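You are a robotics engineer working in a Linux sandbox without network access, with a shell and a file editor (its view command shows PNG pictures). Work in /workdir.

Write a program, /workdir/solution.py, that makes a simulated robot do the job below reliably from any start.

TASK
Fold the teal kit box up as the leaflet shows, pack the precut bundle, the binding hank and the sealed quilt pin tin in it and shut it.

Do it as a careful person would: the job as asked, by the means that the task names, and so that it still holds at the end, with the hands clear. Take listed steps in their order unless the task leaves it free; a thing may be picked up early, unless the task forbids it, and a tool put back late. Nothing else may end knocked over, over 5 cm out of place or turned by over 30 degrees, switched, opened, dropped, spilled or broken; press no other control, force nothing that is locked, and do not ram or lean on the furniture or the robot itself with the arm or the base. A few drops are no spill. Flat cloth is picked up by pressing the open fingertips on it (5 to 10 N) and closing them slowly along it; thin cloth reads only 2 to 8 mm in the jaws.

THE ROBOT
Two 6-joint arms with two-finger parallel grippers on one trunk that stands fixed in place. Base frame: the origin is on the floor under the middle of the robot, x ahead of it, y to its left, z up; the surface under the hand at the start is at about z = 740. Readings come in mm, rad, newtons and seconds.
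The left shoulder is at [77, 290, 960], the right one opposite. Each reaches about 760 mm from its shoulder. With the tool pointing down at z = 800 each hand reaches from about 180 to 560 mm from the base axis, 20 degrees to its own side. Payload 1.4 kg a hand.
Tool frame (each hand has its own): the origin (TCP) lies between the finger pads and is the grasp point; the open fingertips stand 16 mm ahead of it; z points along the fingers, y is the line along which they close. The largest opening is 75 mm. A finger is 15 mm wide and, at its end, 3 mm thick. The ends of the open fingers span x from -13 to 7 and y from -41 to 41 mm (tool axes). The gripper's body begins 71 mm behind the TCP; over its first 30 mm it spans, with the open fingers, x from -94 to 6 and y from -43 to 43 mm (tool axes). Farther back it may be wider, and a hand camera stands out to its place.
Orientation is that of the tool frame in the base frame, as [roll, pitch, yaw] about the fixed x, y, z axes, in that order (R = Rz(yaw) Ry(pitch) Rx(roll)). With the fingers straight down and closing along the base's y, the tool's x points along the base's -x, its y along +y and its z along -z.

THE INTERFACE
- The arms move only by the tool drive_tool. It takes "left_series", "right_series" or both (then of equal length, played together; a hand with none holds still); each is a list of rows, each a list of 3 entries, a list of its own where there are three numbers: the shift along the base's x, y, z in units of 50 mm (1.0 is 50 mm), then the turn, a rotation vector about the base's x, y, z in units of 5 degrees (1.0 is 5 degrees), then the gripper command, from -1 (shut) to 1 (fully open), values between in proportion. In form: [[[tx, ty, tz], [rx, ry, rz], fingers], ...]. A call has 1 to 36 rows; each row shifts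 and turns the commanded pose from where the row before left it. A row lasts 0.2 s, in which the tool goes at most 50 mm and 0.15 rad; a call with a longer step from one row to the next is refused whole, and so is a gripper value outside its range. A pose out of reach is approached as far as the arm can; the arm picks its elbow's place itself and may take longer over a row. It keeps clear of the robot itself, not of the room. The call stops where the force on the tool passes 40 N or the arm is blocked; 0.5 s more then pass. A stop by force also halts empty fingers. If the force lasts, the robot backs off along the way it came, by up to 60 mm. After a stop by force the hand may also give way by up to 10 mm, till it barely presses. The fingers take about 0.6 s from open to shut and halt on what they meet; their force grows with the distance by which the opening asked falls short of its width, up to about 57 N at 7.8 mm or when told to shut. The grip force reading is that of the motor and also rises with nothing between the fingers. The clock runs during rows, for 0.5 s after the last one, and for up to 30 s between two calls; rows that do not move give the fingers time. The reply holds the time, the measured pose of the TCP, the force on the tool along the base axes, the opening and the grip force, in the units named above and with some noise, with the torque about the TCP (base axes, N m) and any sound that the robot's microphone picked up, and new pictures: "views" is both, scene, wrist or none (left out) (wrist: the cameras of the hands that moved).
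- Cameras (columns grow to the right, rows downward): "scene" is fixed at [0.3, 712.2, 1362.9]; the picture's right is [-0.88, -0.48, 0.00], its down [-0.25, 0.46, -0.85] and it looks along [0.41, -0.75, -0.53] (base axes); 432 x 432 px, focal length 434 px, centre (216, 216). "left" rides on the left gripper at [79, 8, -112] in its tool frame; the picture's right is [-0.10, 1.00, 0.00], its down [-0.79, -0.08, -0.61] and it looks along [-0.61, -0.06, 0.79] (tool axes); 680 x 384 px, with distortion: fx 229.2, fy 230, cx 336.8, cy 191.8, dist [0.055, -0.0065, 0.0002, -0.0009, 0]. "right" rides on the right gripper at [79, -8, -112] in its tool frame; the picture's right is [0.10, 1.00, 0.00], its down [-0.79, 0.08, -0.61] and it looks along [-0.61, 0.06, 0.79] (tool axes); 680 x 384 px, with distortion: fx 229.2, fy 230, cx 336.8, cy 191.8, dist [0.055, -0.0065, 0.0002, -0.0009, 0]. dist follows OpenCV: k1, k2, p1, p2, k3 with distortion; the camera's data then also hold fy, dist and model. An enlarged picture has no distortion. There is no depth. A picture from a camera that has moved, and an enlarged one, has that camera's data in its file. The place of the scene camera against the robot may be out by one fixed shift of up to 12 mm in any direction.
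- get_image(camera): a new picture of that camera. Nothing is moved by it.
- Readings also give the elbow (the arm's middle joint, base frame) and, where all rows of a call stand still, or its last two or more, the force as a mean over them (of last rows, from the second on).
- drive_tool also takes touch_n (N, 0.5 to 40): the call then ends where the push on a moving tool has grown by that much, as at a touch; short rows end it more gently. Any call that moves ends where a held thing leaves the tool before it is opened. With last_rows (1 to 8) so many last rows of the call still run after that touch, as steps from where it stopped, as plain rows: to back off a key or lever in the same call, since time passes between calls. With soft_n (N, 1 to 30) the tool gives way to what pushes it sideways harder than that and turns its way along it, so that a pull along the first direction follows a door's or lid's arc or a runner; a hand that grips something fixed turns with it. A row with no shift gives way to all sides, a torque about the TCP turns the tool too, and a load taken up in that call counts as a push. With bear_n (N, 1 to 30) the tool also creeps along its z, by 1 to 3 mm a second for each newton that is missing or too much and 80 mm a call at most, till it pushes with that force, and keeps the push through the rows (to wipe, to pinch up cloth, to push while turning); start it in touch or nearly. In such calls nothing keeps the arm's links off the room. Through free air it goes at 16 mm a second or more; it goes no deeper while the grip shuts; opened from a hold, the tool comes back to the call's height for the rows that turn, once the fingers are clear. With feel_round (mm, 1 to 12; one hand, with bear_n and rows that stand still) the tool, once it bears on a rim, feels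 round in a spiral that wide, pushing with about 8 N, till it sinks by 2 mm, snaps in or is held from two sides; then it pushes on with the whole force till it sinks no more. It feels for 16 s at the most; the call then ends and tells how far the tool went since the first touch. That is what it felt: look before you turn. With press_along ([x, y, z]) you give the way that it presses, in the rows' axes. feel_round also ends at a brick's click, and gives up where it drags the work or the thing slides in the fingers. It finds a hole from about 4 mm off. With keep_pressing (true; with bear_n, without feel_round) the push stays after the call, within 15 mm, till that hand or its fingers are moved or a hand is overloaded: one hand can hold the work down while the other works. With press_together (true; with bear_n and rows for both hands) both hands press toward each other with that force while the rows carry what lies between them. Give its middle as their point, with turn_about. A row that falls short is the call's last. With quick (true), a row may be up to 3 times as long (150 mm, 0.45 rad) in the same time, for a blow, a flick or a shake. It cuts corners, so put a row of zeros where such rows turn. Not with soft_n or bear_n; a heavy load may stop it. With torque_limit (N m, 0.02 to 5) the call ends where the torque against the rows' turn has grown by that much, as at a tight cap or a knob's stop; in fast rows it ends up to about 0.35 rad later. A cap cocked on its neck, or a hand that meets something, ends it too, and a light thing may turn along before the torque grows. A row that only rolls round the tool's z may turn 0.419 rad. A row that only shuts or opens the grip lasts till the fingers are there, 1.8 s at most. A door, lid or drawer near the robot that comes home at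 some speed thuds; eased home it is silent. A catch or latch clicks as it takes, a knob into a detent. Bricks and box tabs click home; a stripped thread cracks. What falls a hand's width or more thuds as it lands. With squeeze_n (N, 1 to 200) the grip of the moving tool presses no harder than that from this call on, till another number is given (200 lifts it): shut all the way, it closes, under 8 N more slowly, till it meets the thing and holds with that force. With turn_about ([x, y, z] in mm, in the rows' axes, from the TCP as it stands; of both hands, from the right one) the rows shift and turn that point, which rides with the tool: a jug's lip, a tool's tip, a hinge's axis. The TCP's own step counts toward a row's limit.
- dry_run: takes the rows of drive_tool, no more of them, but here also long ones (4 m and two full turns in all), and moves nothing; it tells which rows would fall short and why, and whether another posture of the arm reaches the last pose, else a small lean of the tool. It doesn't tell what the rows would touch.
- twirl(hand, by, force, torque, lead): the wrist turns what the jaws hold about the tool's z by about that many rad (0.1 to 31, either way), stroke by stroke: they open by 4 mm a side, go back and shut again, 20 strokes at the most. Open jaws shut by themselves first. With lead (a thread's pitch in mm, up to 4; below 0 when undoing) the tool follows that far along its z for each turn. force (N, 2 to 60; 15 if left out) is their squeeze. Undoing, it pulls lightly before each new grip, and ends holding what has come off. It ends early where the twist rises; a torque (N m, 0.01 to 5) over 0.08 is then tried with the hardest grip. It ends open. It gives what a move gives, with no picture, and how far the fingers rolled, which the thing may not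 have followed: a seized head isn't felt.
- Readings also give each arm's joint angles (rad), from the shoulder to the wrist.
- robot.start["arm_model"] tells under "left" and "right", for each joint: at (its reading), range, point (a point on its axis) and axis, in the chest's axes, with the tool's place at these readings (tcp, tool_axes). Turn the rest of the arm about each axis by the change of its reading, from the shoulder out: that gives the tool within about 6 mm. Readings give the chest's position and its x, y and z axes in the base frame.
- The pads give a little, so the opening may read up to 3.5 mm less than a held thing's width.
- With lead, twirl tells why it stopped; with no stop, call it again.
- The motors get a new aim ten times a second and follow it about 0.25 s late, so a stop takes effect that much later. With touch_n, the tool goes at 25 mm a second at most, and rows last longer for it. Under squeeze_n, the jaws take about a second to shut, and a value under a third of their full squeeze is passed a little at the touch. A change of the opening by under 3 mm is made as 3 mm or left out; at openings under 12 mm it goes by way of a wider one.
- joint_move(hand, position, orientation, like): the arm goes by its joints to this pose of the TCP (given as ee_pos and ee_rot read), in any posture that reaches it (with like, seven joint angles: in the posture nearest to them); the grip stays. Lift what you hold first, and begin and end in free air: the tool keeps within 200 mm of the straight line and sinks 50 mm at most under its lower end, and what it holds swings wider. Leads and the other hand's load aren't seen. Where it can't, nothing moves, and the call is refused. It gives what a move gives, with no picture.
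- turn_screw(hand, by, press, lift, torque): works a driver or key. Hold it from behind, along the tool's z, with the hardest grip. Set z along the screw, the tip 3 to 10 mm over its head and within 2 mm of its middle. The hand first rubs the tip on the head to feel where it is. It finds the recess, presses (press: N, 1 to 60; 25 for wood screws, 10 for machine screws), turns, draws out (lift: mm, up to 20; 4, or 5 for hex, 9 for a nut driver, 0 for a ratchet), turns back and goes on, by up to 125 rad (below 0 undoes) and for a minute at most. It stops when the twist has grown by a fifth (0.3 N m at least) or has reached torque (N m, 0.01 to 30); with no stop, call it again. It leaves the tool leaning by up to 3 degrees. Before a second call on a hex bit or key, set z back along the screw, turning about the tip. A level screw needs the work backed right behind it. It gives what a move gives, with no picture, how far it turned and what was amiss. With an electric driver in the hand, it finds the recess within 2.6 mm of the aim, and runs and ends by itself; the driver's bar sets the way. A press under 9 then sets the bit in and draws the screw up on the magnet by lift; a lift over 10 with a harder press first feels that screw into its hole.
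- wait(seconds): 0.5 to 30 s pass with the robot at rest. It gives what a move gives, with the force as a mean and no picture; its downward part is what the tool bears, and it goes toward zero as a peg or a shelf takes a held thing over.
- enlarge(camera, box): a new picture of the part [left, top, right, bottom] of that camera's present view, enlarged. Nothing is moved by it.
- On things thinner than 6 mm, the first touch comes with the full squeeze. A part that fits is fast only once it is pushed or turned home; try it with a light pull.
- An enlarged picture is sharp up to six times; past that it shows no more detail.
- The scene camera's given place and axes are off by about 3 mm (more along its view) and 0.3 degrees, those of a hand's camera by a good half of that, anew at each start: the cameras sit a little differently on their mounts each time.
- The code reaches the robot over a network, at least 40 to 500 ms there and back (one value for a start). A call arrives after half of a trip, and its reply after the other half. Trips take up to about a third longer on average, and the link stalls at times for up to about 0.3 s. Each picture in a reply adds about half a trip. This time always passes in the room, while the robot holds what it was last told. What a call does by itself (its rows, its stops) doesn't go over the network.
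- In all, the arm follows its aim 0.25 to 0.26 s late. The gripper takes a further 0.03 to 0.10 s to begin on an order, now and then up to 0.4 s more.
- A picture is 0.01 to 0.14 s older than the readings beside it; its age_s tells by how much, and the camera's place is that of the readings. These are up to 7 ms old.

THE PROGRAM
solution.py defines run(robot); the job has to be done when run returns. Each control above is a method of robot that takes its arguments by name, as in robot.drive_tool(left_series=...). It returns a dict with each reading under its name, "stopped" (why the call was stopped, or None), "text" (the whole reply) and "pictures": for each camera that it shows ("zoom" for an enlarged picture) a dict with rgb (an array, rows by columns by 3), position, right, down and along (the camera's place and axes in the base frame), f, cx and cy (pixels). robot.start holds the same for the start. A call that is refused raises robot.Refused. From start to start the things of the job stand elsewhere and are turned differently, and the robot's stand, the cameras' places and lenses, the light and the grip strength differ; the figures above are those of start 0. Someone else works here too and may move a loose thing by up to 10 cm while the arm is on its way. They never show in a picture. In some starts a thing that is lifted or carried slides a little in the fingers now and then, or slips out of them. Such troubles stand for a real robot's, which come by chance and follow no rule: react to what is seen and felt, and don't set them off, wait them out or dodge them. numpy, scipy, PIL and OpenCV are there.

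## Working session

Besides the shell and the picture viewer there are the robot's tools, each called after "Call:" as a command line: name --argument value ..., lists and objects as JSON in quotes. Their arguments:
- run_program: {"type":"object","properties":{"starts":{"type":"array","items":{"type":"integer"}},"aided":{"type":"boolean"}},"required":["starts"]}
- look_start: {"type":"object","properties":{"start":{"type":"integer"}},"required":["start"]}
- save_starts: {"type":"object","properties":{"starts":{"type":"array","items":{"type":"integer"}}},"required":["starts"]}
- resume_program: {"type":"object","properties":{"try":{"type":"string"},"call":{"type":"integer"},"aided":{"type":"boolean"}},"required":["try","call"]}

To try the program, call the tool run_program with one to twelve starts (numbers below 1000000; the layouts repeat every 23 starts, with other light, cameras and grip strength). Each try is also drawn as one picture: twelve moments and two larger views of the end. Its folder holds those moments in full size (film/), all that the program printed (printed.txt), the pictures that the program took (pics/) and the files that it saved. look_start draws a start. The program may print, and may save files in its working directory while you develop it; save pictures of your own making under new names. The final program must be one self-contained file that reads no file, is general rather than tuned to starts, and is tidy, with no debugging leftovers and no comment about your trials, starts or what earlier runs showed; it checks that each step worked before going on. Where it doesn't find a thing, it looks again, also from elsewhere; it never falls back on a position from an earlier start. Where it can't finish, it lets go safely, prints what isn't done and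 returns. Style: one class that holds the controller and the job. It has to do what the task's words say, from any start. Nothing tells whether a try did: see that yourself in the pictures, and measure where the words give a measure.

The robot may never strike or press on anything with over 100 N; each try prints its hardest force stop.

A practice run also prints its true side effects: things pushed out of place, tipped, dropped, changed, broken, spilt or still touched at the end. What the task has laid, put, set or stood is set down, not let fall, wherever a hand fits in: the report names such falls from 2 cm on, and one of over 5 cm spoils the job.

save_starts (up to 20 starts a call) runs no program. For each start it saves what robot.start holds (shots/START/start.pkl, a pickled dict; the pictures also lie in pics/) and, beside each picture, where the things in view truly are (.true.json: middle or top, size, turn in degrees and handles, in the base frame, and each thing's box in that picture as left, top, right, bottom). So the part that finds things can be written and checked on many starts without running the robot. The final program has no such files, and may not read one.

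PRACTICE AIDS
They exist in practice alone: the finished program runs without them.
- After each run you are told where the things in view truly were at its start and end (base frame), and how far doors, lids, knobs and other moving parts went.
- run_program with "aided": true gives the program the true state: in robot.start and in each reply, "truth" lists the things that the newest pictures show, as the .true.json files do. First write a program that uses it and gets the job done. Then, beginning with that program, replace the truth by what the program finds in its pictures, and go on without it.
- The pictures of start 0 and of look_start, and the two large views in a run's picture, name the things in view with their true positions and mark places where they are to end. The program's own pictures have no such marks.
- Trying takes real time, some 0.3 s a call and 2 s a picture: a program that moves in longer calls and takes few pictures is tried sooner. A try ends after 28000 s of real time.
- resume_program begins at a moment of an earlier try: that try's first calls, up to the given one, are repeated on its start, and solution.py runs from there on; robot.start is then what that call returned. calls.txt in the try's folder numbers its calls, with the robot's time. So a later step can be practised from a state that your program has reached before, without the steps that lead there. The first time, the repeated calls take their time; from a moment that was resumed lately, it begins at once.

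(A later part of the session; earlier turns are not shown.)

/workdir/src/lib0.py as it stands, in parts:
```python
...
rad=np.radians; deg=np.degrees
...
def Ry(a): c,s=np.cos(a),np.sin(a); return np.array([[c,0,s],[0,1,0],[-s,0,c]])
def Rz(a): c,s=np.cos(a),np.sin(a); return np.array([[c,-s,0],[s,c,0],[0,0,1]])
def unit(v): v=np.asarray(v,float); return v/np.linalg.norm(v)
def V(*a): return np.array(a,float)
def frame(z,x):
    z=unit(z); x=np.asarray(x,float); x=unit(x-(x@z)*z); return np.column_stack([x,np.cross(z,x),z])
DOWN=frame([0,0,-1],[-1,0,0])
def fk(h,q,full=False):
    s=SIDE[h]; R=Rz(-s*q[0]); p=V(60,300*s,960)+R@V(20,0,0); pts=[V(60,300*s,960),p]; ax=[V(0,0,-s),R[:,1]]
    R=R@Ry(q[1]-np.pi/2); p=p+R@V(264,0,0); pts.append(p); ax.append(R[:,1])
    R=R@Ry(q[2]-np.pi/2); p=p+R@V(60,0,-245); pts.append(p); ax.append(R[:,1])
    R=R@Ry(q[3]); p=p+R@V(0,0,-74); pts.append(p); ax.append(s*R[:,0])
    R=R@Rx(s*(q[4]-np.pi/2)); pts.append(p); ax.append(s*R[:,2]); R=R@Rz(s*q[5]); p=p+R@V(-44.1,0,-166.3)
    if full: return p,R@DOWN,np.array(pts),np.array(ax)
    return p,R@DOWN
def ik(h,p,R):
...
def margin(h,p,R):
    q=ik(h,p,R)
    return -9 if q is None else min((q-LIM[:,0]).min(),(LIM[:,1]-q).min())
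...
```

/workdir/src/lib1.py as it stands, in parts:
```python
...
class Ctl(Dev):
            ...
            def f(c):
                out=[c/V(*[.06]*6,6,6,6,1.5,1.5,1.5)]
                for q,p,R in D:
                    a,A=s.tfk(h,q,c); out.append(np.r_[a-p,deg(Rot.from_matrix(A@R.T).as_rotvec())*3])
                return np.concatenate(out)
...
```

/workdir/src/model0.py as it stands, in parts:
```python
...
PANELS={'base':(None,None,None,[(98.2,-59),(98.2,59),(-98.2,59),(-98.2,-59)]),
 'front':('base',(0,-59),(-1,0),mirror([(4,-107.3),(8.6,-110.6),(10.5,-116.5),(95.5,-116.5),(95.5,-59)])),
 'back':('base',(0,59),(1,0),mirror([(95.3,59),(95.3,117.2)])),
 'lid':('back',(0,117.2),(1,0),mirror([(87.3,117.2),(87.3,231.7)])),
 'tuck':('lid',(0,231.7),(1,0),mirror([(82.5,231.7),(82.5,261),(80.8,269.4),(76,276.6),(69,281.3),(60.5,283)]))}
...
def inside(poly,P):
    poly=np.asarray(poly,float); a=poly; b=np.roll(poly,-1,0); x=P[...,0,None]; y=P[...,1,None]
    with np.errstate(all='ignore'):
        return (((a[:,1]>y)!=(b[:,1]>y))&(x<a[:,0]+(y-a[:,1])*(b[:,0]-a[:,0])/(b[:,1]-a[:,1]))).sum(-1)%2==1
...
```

View /workdir/tmp/a.png

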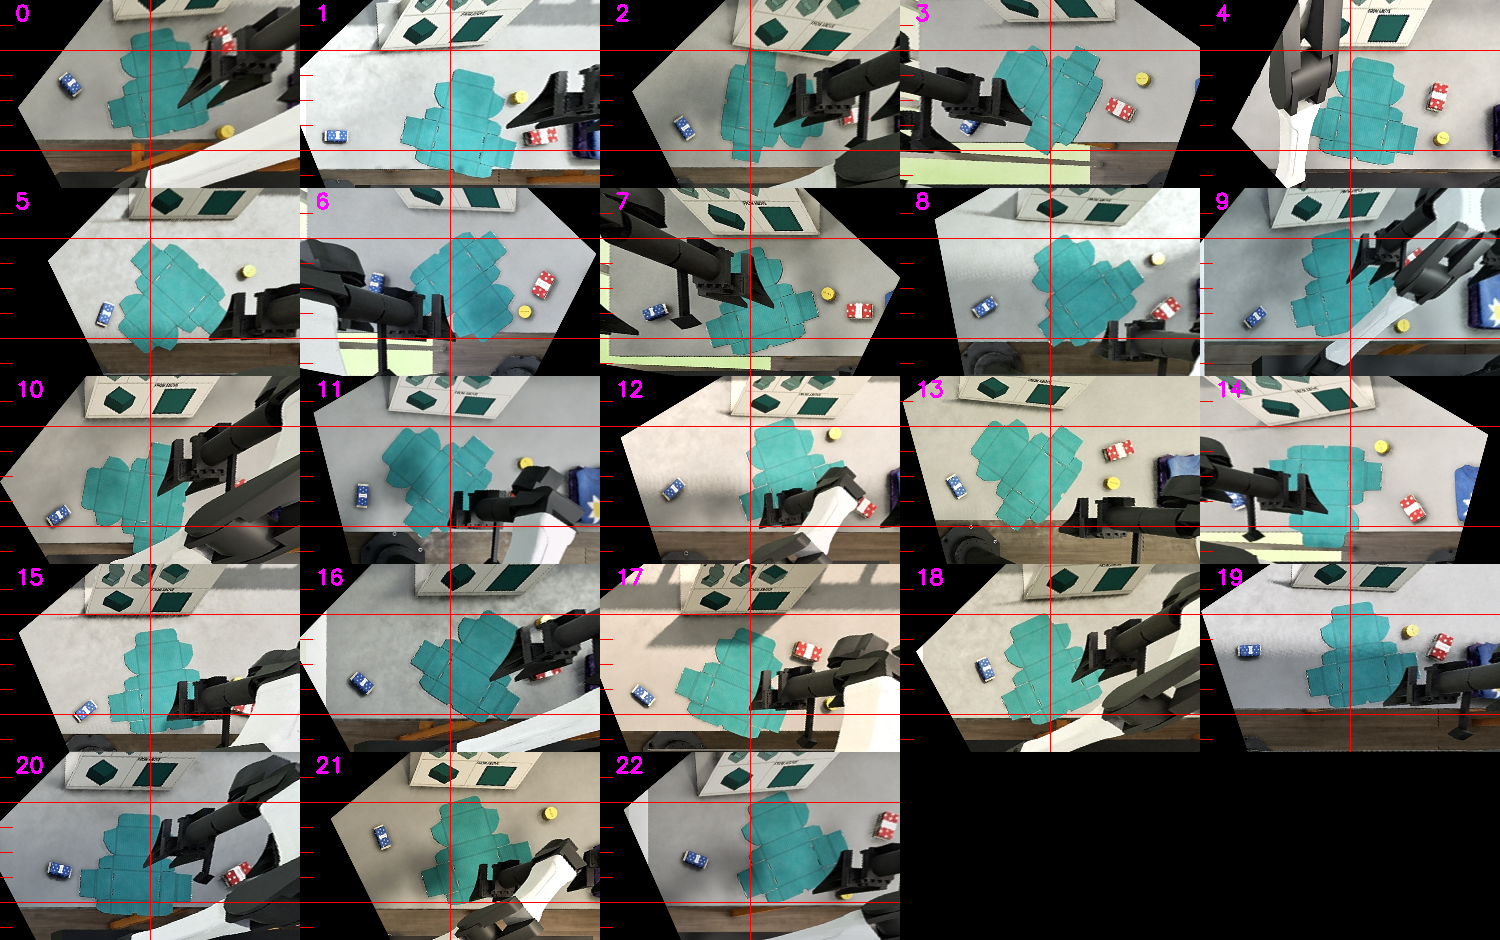

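```bash
cd /workdir && cat > src/geo.py <<'E'
# offline geometry: hand model in tip frame, articulated box, clearances, drawing
exec(open('/workdir/src/lib0.py').read()); exec(open('/workdir/src/model0.py').read())
from scipy.spatial import ConvexHull, cKDTree
TIP=V(0,0,16)
def rot(ax,a): return Rot.from_rotvec(np.asarray(ax,float)*a).as_matrix()
def frames(ang):
    F={}
    for n,(par,hp,ax,poly) in PANELS.items():
        if par is None: F[n]=(np.eye(3),np.zeros(3)); continue
        R=rot([*ax,0],rad(ang.get(n,0))); h=V(*hp,1.5); Rp,tp=F[par]; F[n]=(Rp@R,Rp@(h-R@h)+tp)
    return F
def on(ang,n,x,y,z=1.5): R,t=frames(ang)[n]; return R@V(x,y,z)+t
def polydist(poly,P):
    a=np.asarray(poly,float); b=np.roll(a,-1,0); d=b-a; w=P[:,None]-a
    t=np.clip((w*d).sum(-1)/(d*d).sum(-1),0,1); D=np.linalg.norm(w-t[...,None]*d,axis=-1).min(1)
    return np.where(inside(poly,P),0,D)
def boxdist(ang,P,skip=()):
    best=np.full(len(P),999.); who=np.zeros(len(P),int); names=list(PANELS)
    for i,(n,(R,t)) in enumerate(frames(ang).items()):
        if n in skip: continue
        Q=(P-t)@R; dz=np.abs(Q[:,2]-1.5)-1.5; m=dz<np.minimum(best,40)
        if not m.any(): continue
        d=np.hypot(polydist(PANELS[n][3],Q[m,:2]),np.maximum(dz[m],0)); k=np.where(m)[0][d<best[m]]; who[k]=i; best[m]=np.minimum(best[m],d)
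    return best,who
def boxv(x,y,z): return np.array([[a,b,c] for a in x for b in y for c in z],float)
def pieces(g):
    out=[]
    for s in (1,-1):
        v=[]
        for d,x0,t in ((0,-5,3),(29,-34,6.5),(53,-58,15)):
            v+=[[6,0,-d],[x0,0,-d],[6,t,-d],[x0,min(t,8),-d]]
        v=np.array(v,float); v[:,1]=s*(v[:,1]+g/2); out.append(v)
        v=np.array([[6,0,-53],[6,15,-53],[-58,0,-53],[-58,8,-53],[-103,0,-66],[-103,10,-66],[-103,0,-74],[-103,12,-74],[6,0,-74],[6,23,-74]],float); v[:,1]=s*(v[:,1]+g/2); out.append(v)
    out.append(boxv((-100,3),(-43,43),(-74,-108)))
    a=np.linspace(0,2*np.pi,10,endpoint=False); out.append(np.array([[-44+30*np.cos(t),30*np.sin(t),z] for t in a for z in (-108,-205)]))
    out.append(boxv((-16,70),(-10,10),(-122,-150))); out.append(boxv((64,94),(-21,21),(-113,-143)))
    return out
def surf(v,step):
    H=ConvexHull(v); P=[]
    for a,b,c in v[H.simplices]:
        n=int(max(np.linalg.norm(b-a),np.linalg.norm(c-a),np.linalg.norm(c-b))/step)+1
        P+=[a+(b-a)*i/n+(c-a)*j/n for i in range(n+1) for j in range(n+1-i)]
    P=np.array(P); _,k=np.unique(np.round(P/step*1.3),axis=0,return_index=True); return np.r_[P[k],v]
_H={}
def hand(g):
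    g=round(g/5)*5
    if g not in _H: _H[g]=np.concatenate([surf(v,4 if i in(0,2) else 8) for i,v in enumerate(pieces(g))])
    return _H[g]
def armpts(h,q):
    p,R,pts,ax=fk(h,q,True); out=[]
    for a,b,r in ((pts[1],pts[2],42),(pts[2],pts[3],36),(pts[3],pts[4],34)):
        out+=[[*(a+(b-a)*t),r] for t in np.linspace(0,1,9)]
    return np.array(out)
class World:
    def __init__(s,cx,cy,yaw): s.o=V(cx,cy,740); s.B=Rz(rad(yaw))
    def q(s,h,p,R): return ik(h,s.o+s.B@(p-R@TIP),s.B@R)
    def marg(s,h,p,R): return margin(h,s.o+s.B@(p-R@TIP),s.B@R)
    def clear(s,ang,p,R,g,skip=(),free=14,boxin=None):
        """clearance of the hand except its finger ends; near the ends the need is scaled down"""
        H=hand(g); H=H[-H[:,2]>free]; P=H@R.T+p; d,w=boxdist(ang,P,skip); sc=np.maximum(1,60/-H[:,2]); d=d*sc; z=P[:,2]*sc
        i=d.argmin(); return (d[i],list(PANELS)[w[i]],H[i].round()) if d[i]<z.min() else (z.min(),'table',H[z.argmin()].round())
    def cloud(s,h,p,R,g):
        q=s.q(h,p,R); H=hand(g)[::3]@R.T+p; A=armpts(h,q); A[:,:3]=(A[:,:3]-s.o)@s.B
        return H,A
    def gap(s,a,b):
        Ha,Aa=s.cloud(*a); Hb,Ab=s.cloud(*b); Ta,Tb=cKDTree(Ha),cKDTree(Hb)
        return min(Ta.query(Hb)[0].min(),(Ta.query(Ab[:,:3])[0]-Ab[:,3]).min(),(Tb.query(Aa[:,:3])[0]-Aa[:,3]).min(),
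                   (np.linalg.norm(Aa[:,None,:3]-Ab[:,:3],axis=-1)-Aa[:,3,None]-Ab[:,3]).min())
    def armclear(s,ang,h,p,R):
        A=s.cloud(h,p,R,0)[1]; return (boxdist(ang,A[:,:3])[0]-A[:,3]).min()
    def draw(s,ang,hands,az=-60,el=30,size=420,span=620):
        a,e=rad(az),rad(el); view=V(np.cos(e)*np.cos(a),np.cos(e)*np.sin(a),np.sin(e)); rt=V(-np.sin(a),np.cos(a),0); up=np.cross(view,rt)
        tri=[]
        def add(v,col):
            H=ConvexHull(v)
            for t,eq in zip(v[H.simplices],H.equations):
                if eq[:3]@view>0: tri.append((t,np.array(col)*(.45+.55*abs(eq[:3]@unit(view+V(0,0,.8)+.5*rt)))))
        for n,(R,t) in frames(ang).items(): add(np.array([[x,y,z] for x,y in PANELS[n][3] for z in(0,3)])@R.T+t,(40,190,190))
        for h,p,R,g in hands:
            for v in pieces(g): add(v@R.T+p,(230,120,90) if h=='left' else (130,130,240))
        img=np.full((size,size,3),235,np.uint8); Zb=np.full((size,size),-1e9); yy,xx=np.mgrid[:size,:size]
        for t,col in tri:
            t=t-V(0,20,60); u=np.c_[t@rt,-t@up]*size/span+size/2; m=np.zeros((size,size),np.uint8); cv2.fillConvexPoly(m,np.round(u*16).astype('i4'),1,shift=4)
            try: c=np.linalg.solve(np.c_[u,np.ones(3)],t@view)
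            except Exception: continue
            k=m>0; z=np.clip(c[0]*xx[k]+c[1]*yy[k]+c[2],(t@view).min(),(t@view).max()); ok=z>Zb[k]; Zb[yy[k][ok],xx[k][ok]]=z[ok]; img[yy[k][ok],xx[k][ok]]=col
        return img
def ori(az,lean,roll):
    """tool leans by lean toward where it points (azimuth az, box frame); roll 0: camera on the low (trailing) side"""
    return Rz(rad(az))@Ry(-rad(lean))@Rz(rad(roll))@DOWN
def sheet(ims,cols=3):
    while len(ims)%cols: ims.append(ims[0]*0)
    Image.fromarray(np.vstack([np.hstack(ims[i:i+cols]) for i in range(0,len(ims),cols)])).save('/workdir/tmp/a.png')
E
cat > tmp/g1.py <<'E'
exec(open('/workdir/src/geo.py').read())
import itertools
print(len(hand(0)))
# back wall over-fold: pusher left at (-80, r=45), holder right at (xh,0)
def push(th,x=-80,r=48): return on({'back':th},'back',x,59+r,-3)
for W,tag in [(World(400,-20,-65),'-65'),(World(400,-20,-45),'-45'),(World(400,-40,-80),'-80')]:
    res=[]
    for az,lean,roll in itertools.product(range(-60,21,10),range(30,71,10),range(-180,180,30)):
        R=ori(az,lean,roll); ths=(30,60,90,120,150)
        m=min(W.marg('left',push(t),R) for t in ths)
        if m<.1: continue
        c=min((W.clear({'back':t},push(t),R,0) for t in ths[1:]),key=lambda c:c[0]); res.append((round(c[0],1),round(m,2),az,lean,roll,c[1:]))
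    res.sort(key=lambda r:-r[0]); print(tag,*res[:6],sep='\n')
E
time python3 tmp/g1.py
```

```text
3381
-65
(np.float64(0.0), np.float64(0.34), -60, 30, -180, ('wingL', array([ -5.,  13., -49.])))
(np.float64(0.0), np.float64(0.3), -60, 30, -150, ('wingL', array([-15.,  12., -52.])))
(np.float64(0.0), np.float64(0.2), -60, 30, 0, ('lid', array([ -8.,   7., -21.])))
(np.float64(0.0), np.float64(0.37), -60, 30, 30, ('lid', array([-20.,  10., -53.])))
(np.float64(0.0), np.float64(0.27), -60, 30, 60, ('lid', array([-58.,   4., -53.])))
(np.float64(0.0), np.float64(0.18), -60, 30, 90, ('wingL', array([  2.,   0., -50.])))
-45
(np.float64(10.0), np.float64(0.31), -60, 70, 90, ('wingL', array([  3., -43., -74.])))
(np.float64(6.1), np.float64(0.31), -60, 70, 60, ('wingL', array([  3., -43., -74.])))
(np.float64(4.8), np.float64(0.31), -50, 70, 90, ('wingL', array([  3., -43., -74.])))
(np.float64(0.0), np.float64(0.37), -60, 30, -180, ('wingL', array([ -5.,  13., -49.])))
(np.float64(0.0), np.float64(0.6), -60, 30, 0, ('lid', array([ -8.,   7., -21.])))
(np.float64(0.0), np.float64(0.82), -60, 30, 30, ('lid', array([-20.,  10., -53.])))
-80
(np.float64(0.0), np.float64(0.15), -50, 30, -150, ('wingL', array([-24.,  10., -53.])))
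(np.float64(0.0), np.float64(0.16), -50, 30, 0, ('lid', array([ -8.,   7., -21.])))
(np.float64(0.0), np.float64(0.29), -40, 30, -180, ('wingL', array([-17.,  11., -53.])))
(np.float64(0.0), np.float64(0.17), -40, 30, -150, ('wingL', array([-20.,   1., -53.])))
(np.float64(0.0), np.float64(0.36), -40, 30, 0, ('lid', array([ -8.,   7., -21.])))
(np.float64(0.0), np.float64(0.24), -40, 30, 30, ('lid', array([-26.,   7., -30.])))
real	0m26.052s
user	0m25.339s
sys	0m0.773s
```

```bash
cd /workdir && cat >> src/geo.py <<'E'
def rep(W,tag,ang,*hands,skip=()):
    s=f'{tag:>8}'
    for h,p,R,g in hands:
        m=W.marg(h,p,R); c=W.clear(ang,p,R,g,skip); s+=f' | {h[0]} {p.round()} m={m:.2f} c={c[0]:.0f} {c[1]}{c[2]}'
        if m>-9: a=W.armclear(ang,h,p,R); s+=f' arm={a:.0f}' if a<15 else ''
    if len(hands)==2 and all(W.marg(*x[:3])>-9 for x in hands): s+=f' | gap={W.gap(*hands):.0f}'
    print(s)
E
cat > tmp/g2.py <<'E'
exec(open('/workdir/src/geo.py').read())
W=World(430,-30,-45); ims=[]
hold=('right',V(-62,0,3),ori(105,58,90),0)
for th,az,L,x,s_ in [(12,-25,62,-85,64),(30,-25,62,-85,64),(50,-30,62,-85,62),(70,-35,62,-80,58),(90,-35,60,-75,52),(120,-35,50,-72,50),(150,-35,40,-70,50)]:
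    ang={'back':th}; L_=('left',on(ang,'back',x,59+s_,-3),ori(az,L,90),0)
    rep(W,th,ang,L_,hold)
    if th in(30,90,150): ims+=[W.draw(ang,[L_,hold],-160,30),W.draw(ang,[L_,hold],-90,89)]
sheet(ims[::2]+ims[1::2])
E
time python3 tmp/g2.py
```

```text
      12 | l [-85. 123.  10.] m=0.58 c=0 wingL[-58.   4. -53.] | r [-62.   0.   3.] m=0.34 c=3 fearL[-94.  43. -74.] | gap=118
      30 | l [-85. 117.  30.] m=0.59 c=0 wingL[-18.   0. -53.] | r [-62.   0.   3.] m=0.34 c=3 fearL[-94.  43. -74.] | gap=115
      50 | l [-85. 102.  46.] m=0.55 c=0 wingL[ -5. -13. -49.] | r [-62.   0.   3.] m=0.34 c=3 fearL[-94.  43. -74.] | gap=107
      70 | l [-80.  83.  54.] m=0.53 c=0 wingL[  6.  -6. -15.] | r [-62.   0.   3.] m=0.34 c=3 fearL[-94.  43. -74.] | gap=93
      90 | l [-75.  64.  54.] m=0.59 c=15 lid[  6.  -6. -15.] | r [-62.   0.   3.] m=0.34 c=3 fearL[-94.  43. -74.] | gap=76
     120 | l [-72.  38.  47.] m=0.78 c=36 back[  6.   6. -15.] | r [-62.   0.   3.] m=0.34 c=3 fearL[-94.  43. -74.] | gap=53
     150 | l [-70.  18.  30.] m=0.96 c=44 back[  6.   6. -15.] | r [-62.   0.   3.] m=0.34 c=0 lid[  6. -23. -74.] arm=-6 | gap=28
real	0m1.908s
user	0m1.610s
sys	0m0.143s
```

View /workdir/tmp/a.png

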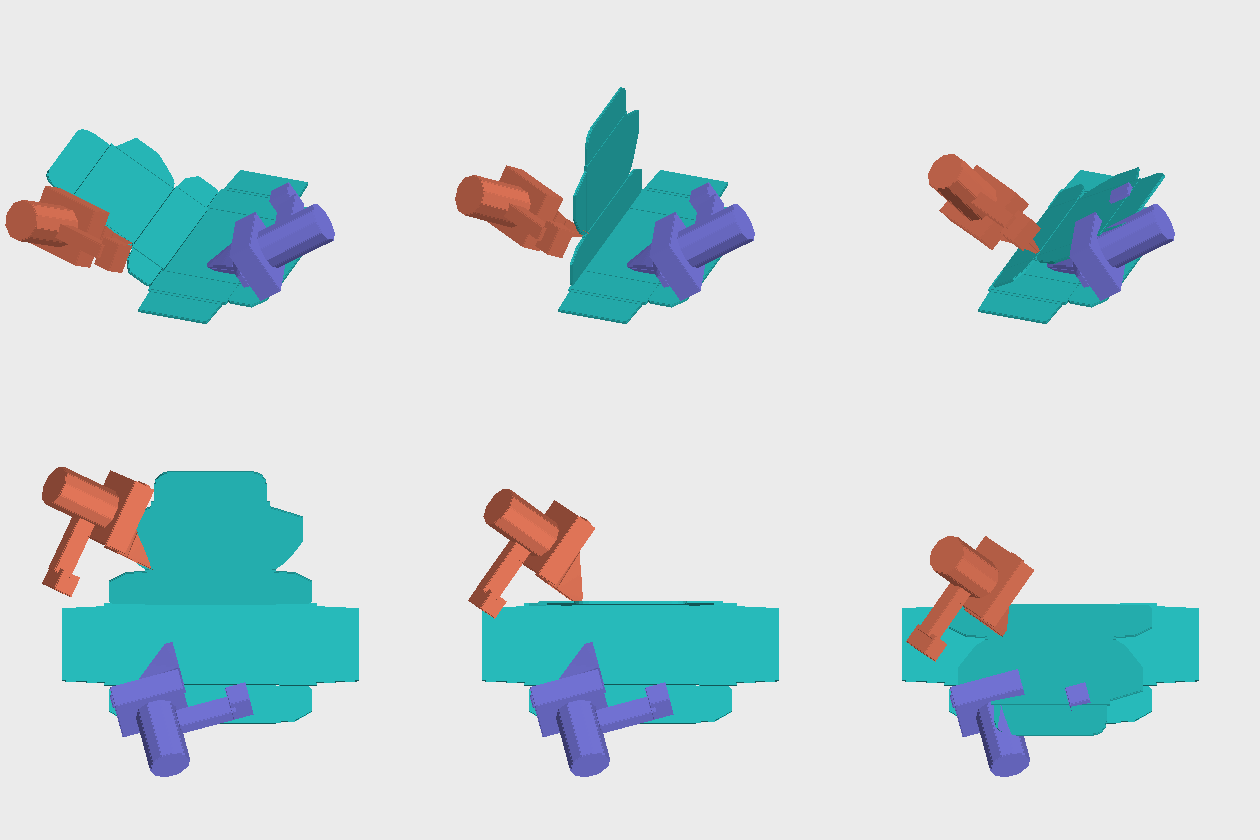

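```bash
cd /workdir
cat > tmp/g3.py <<'E'
exec(open('/workdir/src/geo.py').read())
W=World(430,-30,-45); ims=[]
print('tuck lift')
hold=('right',V(-62,0,3),ori(105,58,90),0)
for b in (0,15,33):
    ang={'back':b,'lid':b*.85,'tuck':b*.25}; R=frame([.25,-.14,-1],[-1,0,0]); p=on(ang,'tuck',-50,283,0); p=p-V(0,1,0)*0-R[:,1]*np.sign(R[1,1])*20
    rep(W,b,ang,('left',p,R,40),hold)
print('front')
A={'back':85,'lid':8}
hold=('left',V(15,3,3),ori(12,42,0),0)
R=frame([0,.14,-1],[1,0,0]); rep(W,'lift',A,('right',V(45,-116.5+20,0),R,40),hold)
for th,L in ((20,50),(60,50),(100,45),(150,45)):
  for roll in (90,-90):
    ang=A|{'front':th}; r=('right',on(ang,'front',45,-59-48,-3),ori(100,L,roll),0); rep(W,(th,roll).__repr__(),ang,r,hold)
    if th==150: ims.append(W.draw(ang,[r,hold],-90,89))
print('ears')
A={'back':85,'lid':8,'front':85}
for sx,h,o,S in ((-1,'left','right','L'),(1,'right','left','R')):
    m=lambda az,L,roll: ori(az,L,roll) if sx<0 else ori(180-az,L,-roll)
    hold=(o,V(-sx*25,0,3),m(160,35,0),0)
    for ph,az in ((-10,-15),(30,0),(60,15),(90,25),(125,30)):
        ang=A|{'bear'+S:ph}; r=(h,on(ang,'bear'+S,sx*137,59+25,-3),m(az,48,0),0); rep(W,f'b{ph}',ang,r,hold)
    for ph,az in ((-10,30),(30,30),(60,30),(90,30),(125,30)):
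        ang=A|{'bear'+S:65,'fear'+S:ph}; r=(h,on(ang,'fear'+S,sx*137,-59-25,-3),m(az,45,0),0); rep(W,f'f{ph}',ang,r,hold)
print('sides')
for sx,h,o,S in ((-1,'left','right','L'),(1,'right','left','R')):
    m=lambda az,L,roll: ori(az,L,roll) if sx<0 else ori(180-az,L,-roll)
    hold=(o,V(-sx*30,0,3),m(160,35,0),0); A2=A|{'bear'+S:90,'fear'+S:90}
    R=frame([-sx*.14,.3,-1],[0,-1,0]); rep(W,'lift',A2,(h,V(sx*(219-20),0,0),R,40),hold)
    for a,t,g in ((30,5,0),(60,15,0),(90,30,0),(90,90,60),(90,135,60),(90,175,12)):
        ang=A2|{'outer'+S:a,'top'+S:t/2,'inner'+S:t/2}; R=m(90,38,0); p=on(ang,'inner'+S,sx*203,-5,-3)+V(sx*g/2,0,0); r=(h,p,R,g); rep(W,f'{a},{t}',ang,r,hold)
        if t in(30,135): ims.append(W.draw(ang,[r,hold],-100,25))
sheet(ims)
E
time python3 tmp/g3.py
```

```text
tuck lift
       0 | l [-50. 263.   3.] m=-9.00 c=41 tuck[  6.  20. -15.] | r [-62.   0.   3.] m=0.34 c=3 fearL[-94.  43. -74.]
      15 | l [-50. 241.  98.] m=-9.00 c=44 tuck[  6.  20. -15.] | r [-62.   0.   3.] m=0.34 c=3 fearL[-94.  43. -74.]
      33 | l [-50. 163. 184.] m=0.03 c=51 tuck[  6.  20. -15.] | r [-62.   0.   3.] m=0.34 c=3 fearL[-94.  43. -74.] | gap=214
front
    lift | r [ 45. -96.   0.] m=0.28 c=37 front[  2.  20. -15.] | l [15.  3.  3.] m=1.18 c=9 lid[-100.   43.  -74.] | gap=11
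(20, 90) | r [  45. -106.   14.] m=0.06 c=13 front[  6.  -2. -15.] | l [15.  3.  3.] m=1.18 c=9 lid[-100.   43.  -74.] | gap=91
(20, -90) | r [  45. -106.   14.] m=0.56 c=10 front[-22.   0. -17.] | l [15.  3.  3.] m=1.18 c=9 lid[-100.   43.  -74.] | gap=94
(60, 90) | r [ 45. -87.  41.] m=0.08 c=25 front[  6.  -4. -15.] | l [15.  3.  3.] m=1.18 c=9 lid[-100.   43.  -74.] | gap=66
(60, -90) | r [ 45. -87.  41.] m=0.61 c=17 front[-20.   5. -14.] | l [15.  3.  3.] m=1.18 c=9 lid[-100.   43.  -74.] | gap=69
(100, 90) | r [ 45. -55.  50.] m=0.10 c=46 front[  6.  -6. -15.] | l [15.  3.  3.] m=1.18 c=0 front[  3. -43. -74.] | gap=36
(100, -90) | r [ 45. -55.  50.] m=0.77 c=39 front[-20.   5. -14.] | l [15.  3.  3.] m=1.18 c=0 front[  3. -43. -74.] | gap=42
(150, 90) | r [ 45. -20.  29.] m=0.13 c=51 table[-100.   43.  -74.] | l [15.  3.  3.] m=1.18 c=0 front[  6. -12. -38.] | gap=7
(150, -90) | r [ 45. -20.  29.] m=0.90 c=51 table[-100.  -43.  -74.] | l [15.  3.  3.] m=1.18 c=0 front[  6. -12. -38.] | gap=12
ears
    b-10 | l [-136.   73.   25.] m=0.55 c=0 wingL[-103.  -10.  -66.] | r [25.  0.  3.] m=0.48 c=3 fearR[  90.   15. -113.] | gap=113
     b30 | l [-134.   44.   28.] m=0.43 c=0 bearL[ -7.  -6. -16.] | r [25.  0.  3.] m=0.48 c=3 fearR[  90.   15. -113.] | gap=102
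     b60 | l [-120.   27.   29.] m=0.47 c=1 wingL[-100.   28.  -74.] | r [25.  0.  3.] m=0.48 c=3 fearR[  90.   15. -113.] | gap=81
     b90 | l [-100.   19.   30.] m=0.58 c=0 wingL[-100.   38.  -74.] | r [25.  0.  3.] m=0.48 c=3 fearR[  90.   15. -113.] | gap=59
    b125 | l [-75.  24.  30.] m=0.72 c=0 wingL[-100.   36.  -82.] | r [25.  0.  3.] m=0.48 c=3 fearR[  90.   15. -113.] | gap=35
    f-10 | l [-136.  -73.   25.] m=0.60 c=0 fearL[ -7.   6. -16.] | r [25.  0.  3.] m=0.48 c=3 fearR[  90.   15. -113.] | gap=94
     f30 | l [-134.  -44.   28.] m=0.56 c=2 fearL[-20.  -5. -14.] | r [25.  0.  3.] m=0.48 c=3 fearR[  90.   15. -113.] | gap=84
     f60 | l [-120.  -27.   29.] m=0.60 c=3 fearL[-20.  -5. -14.] | r [25.  0.  3.] m=0.48 c=3 fearR[  90.   15. -113.] | gap=70
     f90 | l [-100.  -19.   30.] m=0.68 c=1 fearL[-17.  -5. -16.] | r [25.  0.  3.] m=0.48 c=3 fearR[  90.   15. -113.] | gap=52
    f125 | l [-75. -24.  30.] m=0.79 c=0 fearL[-14.  -6. -18.] | r [25.  0.  3.] m=0.48 c=3 fearR[  90.   15. -113.] | gap=32
    b-10 | r [136.  73.  25.] m=-9.00 c=0 wingR[-103.    8.  -66.] | l [-25.   0.   3.] m=1.14 c=3 fearL[  90.  -15. -113.]
     b30 | r [134.  44.  28.] m=-9.00 c=0 bearR[ -7.   6. -16.] | l [-25.   0.   3.] m=1.14 c=3 fearL[  90.  -15. -113.]
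     b60 | r [120.  27.  29.] m=-9.00 c=0 wingR[-88. -33. -74.] | l [-25.   0.   3.] m=1.14 c=3 fearL[  90.  -15. -113.]
     b90 | r [100.  19.  30.] m=0.29 c=0 wingR[-100.  -38.  -74.] | l [-25.   0.   3.] m=1.14 c=3 fearL[  90.  -15. -113.] | gap=57
    b125 | r [75. 24. 30.] m=0.51 c=0 lid[-100.  -36.  -80.] | l [-25.   0.   3.] m=1.14 c=3 fearL[  90.  -15. -113.] | gap=35
    f-10 | r [136. -73.  25.] m=0.21 c=0 fearR[ -7.  -6. -16.] | l [-25.   0.   3.] m=1.14 c=3 fearL[  90.  -15. -113.] | gap=98
     f30 | r [134. -44.  28.] m=0.27 c=2 fearR[-20.   5. -14.] | l [-25.   0.   3.] m=1.14 c=3 fearL[  90.  -15. -113.] | gap=88
     f60 | r [120. -27.  29.] m=0.34 c=3 fearR[-20.   5. -14.] | l [-25.   0.   3.] m=1.14 c=3 fearL[  90.  -15. -113.] | gap=70
     f90 | r [100. -19.  30.] m=0.40 c=1 fearR[-17.   5. -16.] | l [-25.   0.   3.] m=1.14 c=3 fearL[  90.  -15. -113.] | gap=51
    f125 | r [ 75. -24.  30.] m=0.46 c=0 fearR[-14.   6. -18.] | l [-25.   0.   3.] m=1.14 c=3 fearL[  90.  -15. -113.] | gap=33
sides
    lift | l [-199.    0.    0.] m=0.56 c=28 innerL[  6.  20. -15.] | r [30.  0.  3.] m=0.47 c=5 fearR[  85.   21. -113.] | gap=149
    30,5 | l [-190.   -5.   53.] m=0.27 c=0 innerL[  1.   6. -15.] | r [30.  0.  3.] m=0.47 c=5 fearR[  85.   21. -113.] | gap=125
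   60,15 | l [-145.   -5.   95.] m=0.29 c=0 innerL[ -1.   0. -20.] | r [30.  0.  3.] m=0.47 c=5 fearR[  85.   21. -113.] | gap=91
   90,30 | l [-80.  -5. 103.] m=0.32 c=6 innerL[  6.  -6. -15.] | r [30.  0.  3.] m=0.47 c=5 fearR[  85.   21. -113.] | gap=41
   90,90 | l [-84.  -5.  69.] m=0.32 c=20 tuck[-103.  -40.  -66.] | r [30.  0.  3.] m=0.47 c=5 fearR[  85.   21. -113.] | gap=17
  90,135 | l [-91.  -5.  37.] m=0.32 c=22 wingL[-103.   30.  -66.] | r [30.  0.  3.] m=0.47 c=5 fearR[  85.   21. -113.] | gap=24
  90,175 | l [-90.  -5.  21.] m=0.32 c=0 topL[-30.   5. -28.] | r [30.  0.  3.] m=0.47 c=5 fearR[  85.   21. -113.] | gap=25
    lift | r [199.   0.   0.] m=0.54 c=28 innerR[  6. -20. -15.] | l [-30.   0.   3.] m=1.11 c=5 fearL[  85.  -21. -113.] | gap=151
    30,5 | r [190.  -5.  53.] m=1.17 c=0 innerR[  1.  -6. -15.] | l [-30.   0.   3.] m=1.11 c=5 fearL[  85.  -21. -113.] | gap=127
   60,15 | r [145.  -5.  95.] m=1.22 c=0 innerR[ -1.   0. -20.] | l [-30.   0.   3.] m=1.11 c=5 fearL[  85.  -21. -113.] | gap=91
   90,30 | r [ 80.  -5. 103.] m=1.19 c=6 innerR[  6.   6. -15.] | l [-30.   0.   3.] m=1.11 c=5 fearL[  85.  -21. -113.] | gap=40
   90,90 | r [84. -5. 69.] m=1.15 c=20 tuck[-103.   30.  -66.] | l [-30.   0.   3.] m=1.11 c=5 fearL[  85.  -21. -113.] | gap=19
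  90,135 | r [91. -5. 37.] m=1.13 c=22 lid[-103.   30.  -66.] | l [-30.   0.   3.] m=1.11 c=5 fearL[  85.  -21. -113.] | gap=23
  90,175 | r [90. -5. 21.] m=1.12 c=0 outerR[-30.  -8. -25.] | l [-30.   0.   3.] m=1.11 c=5 fearL[  85.  -21. -113.] | gap=27
real	0m2.405s
user	0m2.277s
sys	0m0.127s
```

```bash
cd /workdir && cat > src/opt.py <<'E'
exec(open('/workdir/src/geo.py').read())
_L={}
def lite(g):
    g=round(g/5)*5
    if g not in _L: _L[g]=np.concatenate([surf(v,8 if i in(0,2) else 18) for i,v in enumerate(pieces(g))])
    return _L[g]
hand=lite
_F={}; frames0=frames
def frames(ang):
    k=tuple(sorted(ang.items()))
    if k not in _F: _F[k]=frames0(ang)
    return _F[k]
def score(Ws,states,skip={}):
    v=[]
    for ang,*hands in states:
        ok=True
        for h,p,R,g in hands:
            ms=[W.marg(h,p,R) for W in Ws]; v.append(max(min(ms),-1)/.2); ok&=ms[0]>-9
            H=hand(g); H=H[-H[:,2]>14]; P=H@R.T+p; d,_=boxdist(ang,P,skip.get(h,())); sc=np.maximum(1,60/-H[:,2])
            v.append((d*sc).min()/12-.05*(d<1.5).sum()); v.append(((P[:,2]-3)*sc).min()/6)
        if len(hands)==2 and ok: v.append((Ws[0].gap(*hands)-28)/14)
    v=np.array(v); return -np.log(np.exp(-4*np.clip(v,-30,2)).sum())/4
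def search(f,x0,sd,n=14,pop=24,seed=0,lo=None,hi=None):
    rng=np.random.default_rng(seed); m=np.array(x0,float); sd=np.array(sd,float); best=(f(m),m)
    for i in range(n):
        X=m+sd*rng.standard_normal((pop,len(m))); X[0]=best[1]
        if lo is not None: X=np.clip(X,lo,hi)
        s=np.array([f(x) for x in X]); k=np.argsort(-s)[:pop//4]
        if s[k[0]]>best[0]: best=(s[k[0]],X[k[0]])
        sd=.6*sd+.4*np.sqrt(((X[k]-m)**2).mean(0)); m=X[k].mean(0)
    return best
def worlds(cx,cy,yaw): return [World(cx,cy,yaw),World(cx+20,cy-15,yaw+6),World(cx+20,cy+15,yaw-6),World(cx-20,cy,yaw)]
def lerp(a,b,t): return np.asarray(a)*(1-t)+np.asarray(b)*t
def solve(tag,Ws,make,starts,sd,skip={},**kw):
    for x0 in starts:
        s,x=search(lambda x:score(Ws,make(x),skip),x0,sd,**kw); print(tag,'score %.2f'%s,np.round(x).astype(int).tolist())
        yield s,x
def best(tag,Ws,make,starts,sd,skip={},**kw):
    s,x=max(solve(tag,Ws,make,starts,sd,skip,**kw),key=lambda r:r[0])
    for i,(ang,*hands) in enumerate(make(x)): rep(Ws[0],i,ang,*hands)
    return x
E
cat > tmp/g4.py <<'E'
exec(open('/workdir/src/opt.py').read())
import sys
Ws=worlds(*map(float,sys.argv[1:4]))
A={'back':85,'lid':10}
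def front(x):
    hold=('left',V(x[0],x[1],3),ori(*x[2:5]),0); out=[]
    for th in (25,100,152):
        ang=A|{'front':th}; out.append((ang,('right',on(ang,'front',x[0]+x[5],-59-48,-3),ori(*x[6:9]),0),hold))
    return out
lo=[-70,-20,-180,0,-180,-35,0,0,-180]; hi=[70,35,180,65,180,35,180,65,180]
best('front',Ws,front,[[0,15,20,40,0,25,110,55,-90],[-50,15,10,55,90,25,110,55,-90],[-50,15,10,55,-90,25,110,55,-90],[0,10,60,20,0,25,110,55,-90]],[20,8,20,10,25,10,20,8,25],lo=lo,hi=hi)
E
time python3 tmp/g4.py 430 -30 -45
```

```text
front score 0.30 [-16, 11, 5, 43, -8, 35, 100, 62, -82]
front score -0.27 [-68, 18, 27, 48, 72, 34, 106, 40, -45]
front score 0.13 [-57, 25, -6, 40, -63, 34, 132, 61, -58]
front score -0.32 [-12, 18, 17, 12, -18, 25, 89, 62, -77]
       0 | r [  19. -104.   18.] m=0.34 c=11 front[-21.   0. -16.] | l [-16.  11.   3.] m=1.01 c=13 back[  3.  43. -74.] | gap=111
       1 | r [ 19. -55.  50.] m=0.54 c=46 table[  3. -43. -74.] | l [-16.  11.   3.] m=1.01 c=11 front[-10. -43. -74.] | gap=61
       2 | r [ 19. -19.  28.] m=0.54 c=24 table[  3. -43. -74.] | l [-16.  11.   3.] m=1.01 c=7 front[  4. -13. -45.] | gap=36
real	0m18.347s
user	0m18.485s
sys	0m0.039s
```

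```bash
cd /workdir && cat > tmp/g5.py <<'E'
exec(open('/workdir/src/opt.py').read())
import sys
Ws=worlds(*map(float,sys.argv[1:4])); sx=int(sys.argv[4])
h,o,S=('left','right','L') if sx<0 else ('right','left','R')
m=lambda az,L,roll: ori(az,L,roll) if sx<0 else ori(180-az,L,-roll)
A={'back':85,'lid':10,'front':85}
def side(x):
    hold=(o,V(-sx*x[0],x[1],3),m(*x[2:5]),0); out=[]; A2=A|{'bear'+S:90,'fear'+S:90}
    far='R' if sx<0 else 'L'
    A2|={'bear'+far:90,'fear'+far:90,'outer'+far:90,'top'+far:90,'inner'+far:90}
    for t,g in ((40,0),(90,55),(135,55)):
        ang=A2|{'outer'+S:90,'top'+S:t/2,'inner'+S:t/2}; R=m(90,x[5],0); p=on(ang,'inner'+S,sx*200,x[6],-3)+V(sx*g/2,0,0); out.append((ang,(h,p,R,g),hold))
    return out
best('side',Ws,side,[[40,0,150,20,0,38,-10],[45,-10,130,30,-40,38,-10],[45,-20,100,35,0,38,-10]],[8,12,25,10,25,5,8],lo=[10,-40,0,0,-180,20,-30],hi=[55,30,300,60,180,48,20])
def bear(x):
    hold=(o,V(-sx*55,-10,3),m(130,30,-30),0); out=[]
    for ph in (-10,30,60,90,125):
        t=(ph+10)/135; ang=A|{'bear'+S:ph}; out.append((ang,(h,on(ang,'bear'+S,sx*140,59+x[6],-3),m(*lerp(x[:3],x[3:6],t)),0),hold))
    return out
best('bear',Ws,bear,[[-25,55,80,50,45,60,30],[-25,55,-80,40,45,-60,30],[-10,40,0,70,40,0,30]],[15,10,30,15,10,30,5],lo=[-180,0,-180]*2+[15],hi=[180,68,180]*2+[38])
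def fear(x):
    hold=(o,V(-sx*55,-10,3),m(130,30,-30),0); out=[]
    for ph in (-10,30,60,90,125):
        t=(ph+10)/135; ang=A|{'bear'+S:65,'fear'+S:ph}; out.append((ang,(h,on(ang,'fear'+S,sx*140,-59-x[6],-3),m(*lerp(x[:3],x[3:6],t)),0),hold))
    return out
best('fear',Ws,fear,[[60,40,0,30,40,-60,30],[50,40,-70,30,40,-70,30]],[15,10,30,15,10,30,5],lo=[-180,0,-180]*2+[15],hi=[180,68,180]*2+[38])
E
(python3 tmp/g5.py 420 -20 -45 -1 > tmp/o1.txt & python3 tmp/g5.py 420 -20 -45 1 > tmp/o2.txt; wait); cat tmp/o1.txt tmp/o2.txt
```

```text
side score 0.32 [52, -13, 95, 26, 5, 36, -9]
side score 0.22 [25, -23, 117, 23, -21, 37, -5]
side score 0.27 [32, -26, 111, 21, -17, 36, -11]
       0 | l [-76.  -9.  97.] m=0.33 c=13 tuck[-103.    0.  -66.] | r [ 52. -13.   3.] m=1.23 c=8 lid[-103.  -10.  -66.] | gap=45
       1 | l [-84.  -9.  69.] m=0.33 c=16 tuck[-103.  -38.  -66.] | r [ 52. -13.   3.] m=1.23 c=8 lid[-103.  -10.  -66.] | gap=46
       2 | l [-90.  -9.  39.] m=0.33 c=18 wingL[-103.   28.  -66.] | r [ 52. -13.   3.] m=1.23 c=8 lid[-103.  -10.  -66.] | gap=48
bear score -0.70 [-38, 54, 80, 81, 59, -2, 36]
bear score -0.70 [-28, 52, -28, 44, 38, -78, 37]
bear score -0.70 [-24, 56, -27, 39, 33, -73, 35]
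       0 | l [-139.   74.   37.] m=0.50 c=17 wingL[-87.  43. -74.] | r [ 55. -10.   3.] m=1.08 c=0 lid[-103.  -10.  -66.] | gap=172
       1 | l [-136.   44.   40.] m=0.31 c=17 wingL[-48.  43. -74.] | r [ 55. -10.   3.] m=1.08 c=0 lid[-103.  -10.  -66.] | gap=165
       2 | l [-121.   26.   41.] m=0.41 c=21 wingL[  3.  43. -74.] | r [ 55. -10.   3.] m=1.08 c=0 lid[-103.  -10.  -66.] | gap=145
       3 | l [-100.   17.   42.] m=0.65 c=30 wingL[  3.  43. -74.] | r [ 55. -10.   3.] m=1.08 c=0 lid[-103.  -10.  -66.] | gap=108
       4 | l [-73.  23.  42.] m=1.00 c=20 front[-36. -43. -74.] | r [ 55. -10.   3.] m=1.08 c=0 lid[-103.  -10.  -66.] | gap=56
fear score -0.70 [37, 41, -6, 0, 36, -10, 38]
fear score -0.70 [45, 45, -47, -4, 35, -5, 38]
       0 | l [-139.  -75.   38.] m=0.67 c=36 fearL[  6.   6. -15.] | r [ 55. -10.   3.] m=1.08 c=0 lid[-103.  -10.  -66.] | gap=152
       1 | l [-136.  -44.   41.] m=0.57 c=43 fearL[-12.  -6. -16.] | r [ 55. -10.   3.] m=1.08 c=0 lid[-103.  -10.  -66.] | gap=146
       2 | l [-121.  -26.   43.] m=0.60 c=37 fearL[-12.  -6. -16.] | r [ 55. -10.   3.] m=1.08 c=0 lid[-103.  -10.  -66.] | gap=127
       3 | l [-100.  -17.   43.] m=0.69 c=33 fearL[-12.  -6. -16.] | r [ 55. -10.   3.] m=1.08 c=0 lid[-103.  -10.  -66.] | gap=102
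       4 | l [-73. -23.  43.] m=0.82 c=25 fearL[ -6.  -7. -19.] | r [ 55. -10.   3.] m=1.08 c=0 lid[-103.  -10.  -66.] | gap=75
side score 0.29 [32, 13, 172, 37, 9, 43, -28]
side score 0.38 [36, -32, 113, 16, -24, 39, -12]
side score 0.43 [38, -22, 99, 23, -7, 37, -19]
       0 | r [ 76. -19.  97.] m=1.10 c=14 innerR[  6.   6. -15.] | l [-38. -22.   3.] m=0.47 c=9 topL[  3.  43. -74.] | gap=47
       1 | r [ 84. -19.  69.] m=1.07 c=28 tuck[-103.   28.  -66.] | l [-38. -22.   3.] m=0.47 c=9 topL[  3.  43. -74.] | gap=45
       2 | r [ 90. -19.  39.] m=1.05 c=23 front[  6.  28. -45.] | l [-38. -22.   3.] m=0.47 c=9 topL[  3.  43. -74.] | gap=42
bear score -5.00 [41, 62, 89, 88, 55, 11, 37]
bear score -5.17 [-16, 66, -90, 91, 30, 85, 34]
bear score -0.60 [64, 60, -45, 87, 56, 21, 36]
       0 | r [139.  74.  36.] m=0.63 c=10 wingR[-100.  -43.  -74.] | l [-55. -10.   3.] m=0.70 c=0 lid[-103.   10.  -66.] | gap=103
       1 | r [136.  44.  39.] m=0.82 c=16 table[  94.   21. -113.] | l [-55. -10.   3.] m=0.70 c=0 lid[-103.   10.  -66.] | gap=106
       2 | r [121.  26.  40.] m=0.90 c=16 front[  3.  43. -74.] | l [-55. -10.   3.] m=0.70 c=0 lid[-103.   10.  -66.] | gap=108
       3 | r [100.  17.  41.] m=0.96 c=22 front[  6.  23. -74.] | l [-55. -10.   3.] m=0.70 c=0 lid[-103.   10.  -66.] | gap=105
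       4 | r [73. 23. 41.] m=0.92 c=20 fearR[  3. -43. -74.] | l [-55. -10.   3.] m=0.70 c=0 lid[-103.   10.  -66.] | gap=77
fear score -0.60 [64, 55, 0, 22, 40, 9, 38]
fear score -0.60 [56, 49, -5, 25, 27, -2, 38]
       0 | r [139. -75.  38.] m=0.73 c=42 table[  94.   21. -113.] | l [-55. -10.   3.] m=0.70 c=0 lid[-103.   10.  -66.] | gap=157
       1 | r [136. -44.  41.] m=0.67 c=38 fearR[-12.   6. -16.] | l [-55. -10.   3.] m=0.70 c=0 lid[-103.   10.  -66.] | gap=142
       2 | r [121. -26.  42.] m=0.61 c=29 wingR[-100.  -43.  -74.] | l [-55. -10.   3.] m=0.70 c=0 lid[-103.   10.  -66.] | gap=119
       3 | r [100. -17.  43.] m=0.57 c=14 lid[-100.  -43.  -74.] | l [-55. -10.   3.] m=0.70 c=0 lid[-103.   10.  -66.] | gap=92
       4 | r [ 73. -23.  43.] m=0.51 c=14 fearR[ -2.   6. -15.] | l [-55. -10.   3.] m=0.70 c=0 lid[-103.   10.  -66.] | gap=59
```

```bash
cd /workdir && cat > tmp/g6.py <<'E'
exec(open('/workdir/src/opt.py').read())
import sys
Ws=worlds(*map(float,sys.argv[1:4])); sx=-1
h,o,S=('left','right','L')
m=ori
A={'back':85,'lid':10,'front':85}
hold=(o,V(45,-22,3),ori(98,30,0),20)
def side(x):
    hold=(o,V(-sx*x[0],x[1],3),m(*x[2:5]),20); out=[]; A2=A|{'bear'+S:90,'fear'+S:90}
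    far='R' if sx<0 else 'L'
    A2|={'bear'+far:90,'fear'+far:90,'outer'+far:90,'top'+far:90,'inner'+far:90}
    for t,g in ((40,0),(90,55),(135,55)):
        ang=A2|{'outer'+S:90,'top'+S:t/2,'inner'+S:t/2}; R=m(90,x[5],0); p=on(ang,'inner'+S,sx*200,x[6],-3)+V(sx*g/2,0,0); out.append((ang,(h,p,R,g),hold))
    return out
def bear(x):
    out=[]
    for ph in (-10,30,60,90,125):
        t=(ph+10)/135; ang=A|{'bear'+S:ph}; out.append((ang,(h,on(ang,'bear'+S,sx*136,59+x[6],-3),m(*lerp(x[:3],x[3:6],t)),0),hold))
    return out
def fear(x):
    out=[]
    for ph in (-10,30,60,90,125):
        t=(ph+10)/135; ang=A|{'bear'+S:65,'fear'+S:ph}; out.append((ang,(h,on(ang,'fear'+S,sx*136,-59-x[6],-3),m(*lerp(x[:3],x[3:6],t)),0),hold))
    return out
if sys.argv[4]=='a':
  best('side',Ws,side,[[45,-20,100,28,0,38,-10],[45,-20,120,28,-20,38,-10]],[8,12,15,6,15,5,8],lo=[10,-40,0,0,-180,20,-30],hi=[55,30,300,60,180,48,20])
  best('fear',Ws,fear,[[45,40,0,15,36,0,30]],[15,10,30,15,10,30,5],lo=[-180,0,-180]*2+[15],hi=[180,68,180]*2+[32])
else:
  best('bear',Ws,bear,[[-20,55,80,50,45,60,30],[-20,55,-80,40,45,-60,30],[-20,55,-30,40,35,-70,30],[-10,55,20,60,45,0,30]],[15,10,30,15,10,30,5],lo=[-180,0,-180]*2+[15],hi=[-8,68,180,180,68,180]+[32])
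E
(python3 tmp/g6.py 410 0 -90 a > tmp/o1.txt & python3 tmp/g6.py 410 0 -90 b > tmp/o2.txt; wait); cat tmp/o1.txt tmp/o2.txt
```

```text
side score 0.42 [47, -22, 93, 22, -1, 40, -15]
side score 0.37 [33, -28, 112, 19, -20, 38, -24]
       0 | l [-76. -15.  97.] m=0.90 c=12 innerL[  6.  -6. -15.] | r [ 47. -22.   3.] m=1.17 c=9 topR[  3. -43. -74.] | gap=47
       1 | l [-84. -15.  69.] m=0.84 c=29 tuck[-103.  -38.  -66.] | r [ 47. -22.   3.] m=1.17 c=9 topR[  3. -43. -74.] | gap=43
       2 | l [-90. -15.  39.] m=0.78 c=22 front[  6. -42. -53.] | r [ 47. -22.   3.] m=1.17 c=9 topR[  3. -43. -74.] | gap=47
fear score -0.43 [64, 39, 43, -2, 55, -6, 31]
       0 | l [-135.  -73.   32.] m=0.34 c=18 fearL[ -8.   0. -16.] | r [ 45. -22.   3.] m=1.01 c=0 front[  6.  28. -62.] | gap=129
       1 | l [-133.  -45.   34.] m=0.46 c=21 fearL[-12.  -6. -16.] | r [ 45. -22.   3.] m=1.01 c=0 front[  6.  28. -62.] | gap=121
       2 | l [-119.  -29.   36.] m=0.59 c=24 fearL[-12.  -6. -16.] | r [ 45. -22.   3.] m=1.01 c=0 front[  6.  28. -62.] | gap=103
       3 | l [-100.  -21.   36.] m=0.72 c=22 wingL[-100.   43.  -74.] | r [ 45. -22.   3.] m=1.01 c=0 front[  6.  28. -62.] | gap=89
       4 | l [-75. -26.  36.] m=0.62 c=19 innerL[  94.  -21. -113.] | r [ 45. -22.   3.] m=1.01 c=0 front[  6.  28. -62.] | gap=75
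bear score -0.44 [-8, 53, 7, 32, 58, 107, 31]
bear score -0.44 [-9, 52, 2, 32, 55, -49, 31]
bear score -0.44 [-8, 55, 4, 30, 61, -48, 31]
bear score -0.44 [-8, 54, 5, 24, 63, -47, 31]
       0 | l [-135.   73.   31.] m=0.51 c=6 bearL[ -2.  -6. -15.] | r [ 45. -22.   3.] m=1.01 c=0 front[  6.  28. -62.] | gap=138
       1 | l [-133.   45.   34.] m=0.54 c=10 bearL[ -2.  -6. -15.] | r [ 45. -22.   3.] m=1.01 c=0 front[  6.  28. -62.] | gap=131
       2 | l [-119.   29.   35.] m=0.59 c=14 table[  94.  -21. -113.] | r [ 45. -22.   3.] m=1.01 c=0 front[  6.  28. -62.] | gap=117
       3 | l [-100.   21.   36.] m=0.67 c=13 table[  94.  -21. -113.] | r [ 45. -22.   3.] m=1.01 c=0 front[  6.  28. -62.] | gap=100
       4 | l [-75.  26.  35.] m=0.58 c=12 fearL[-36. -43. -74.] | r [ 45. -22.   3.] m=1.01 c=0 front[  6.  28. -62.] | gap=73
```

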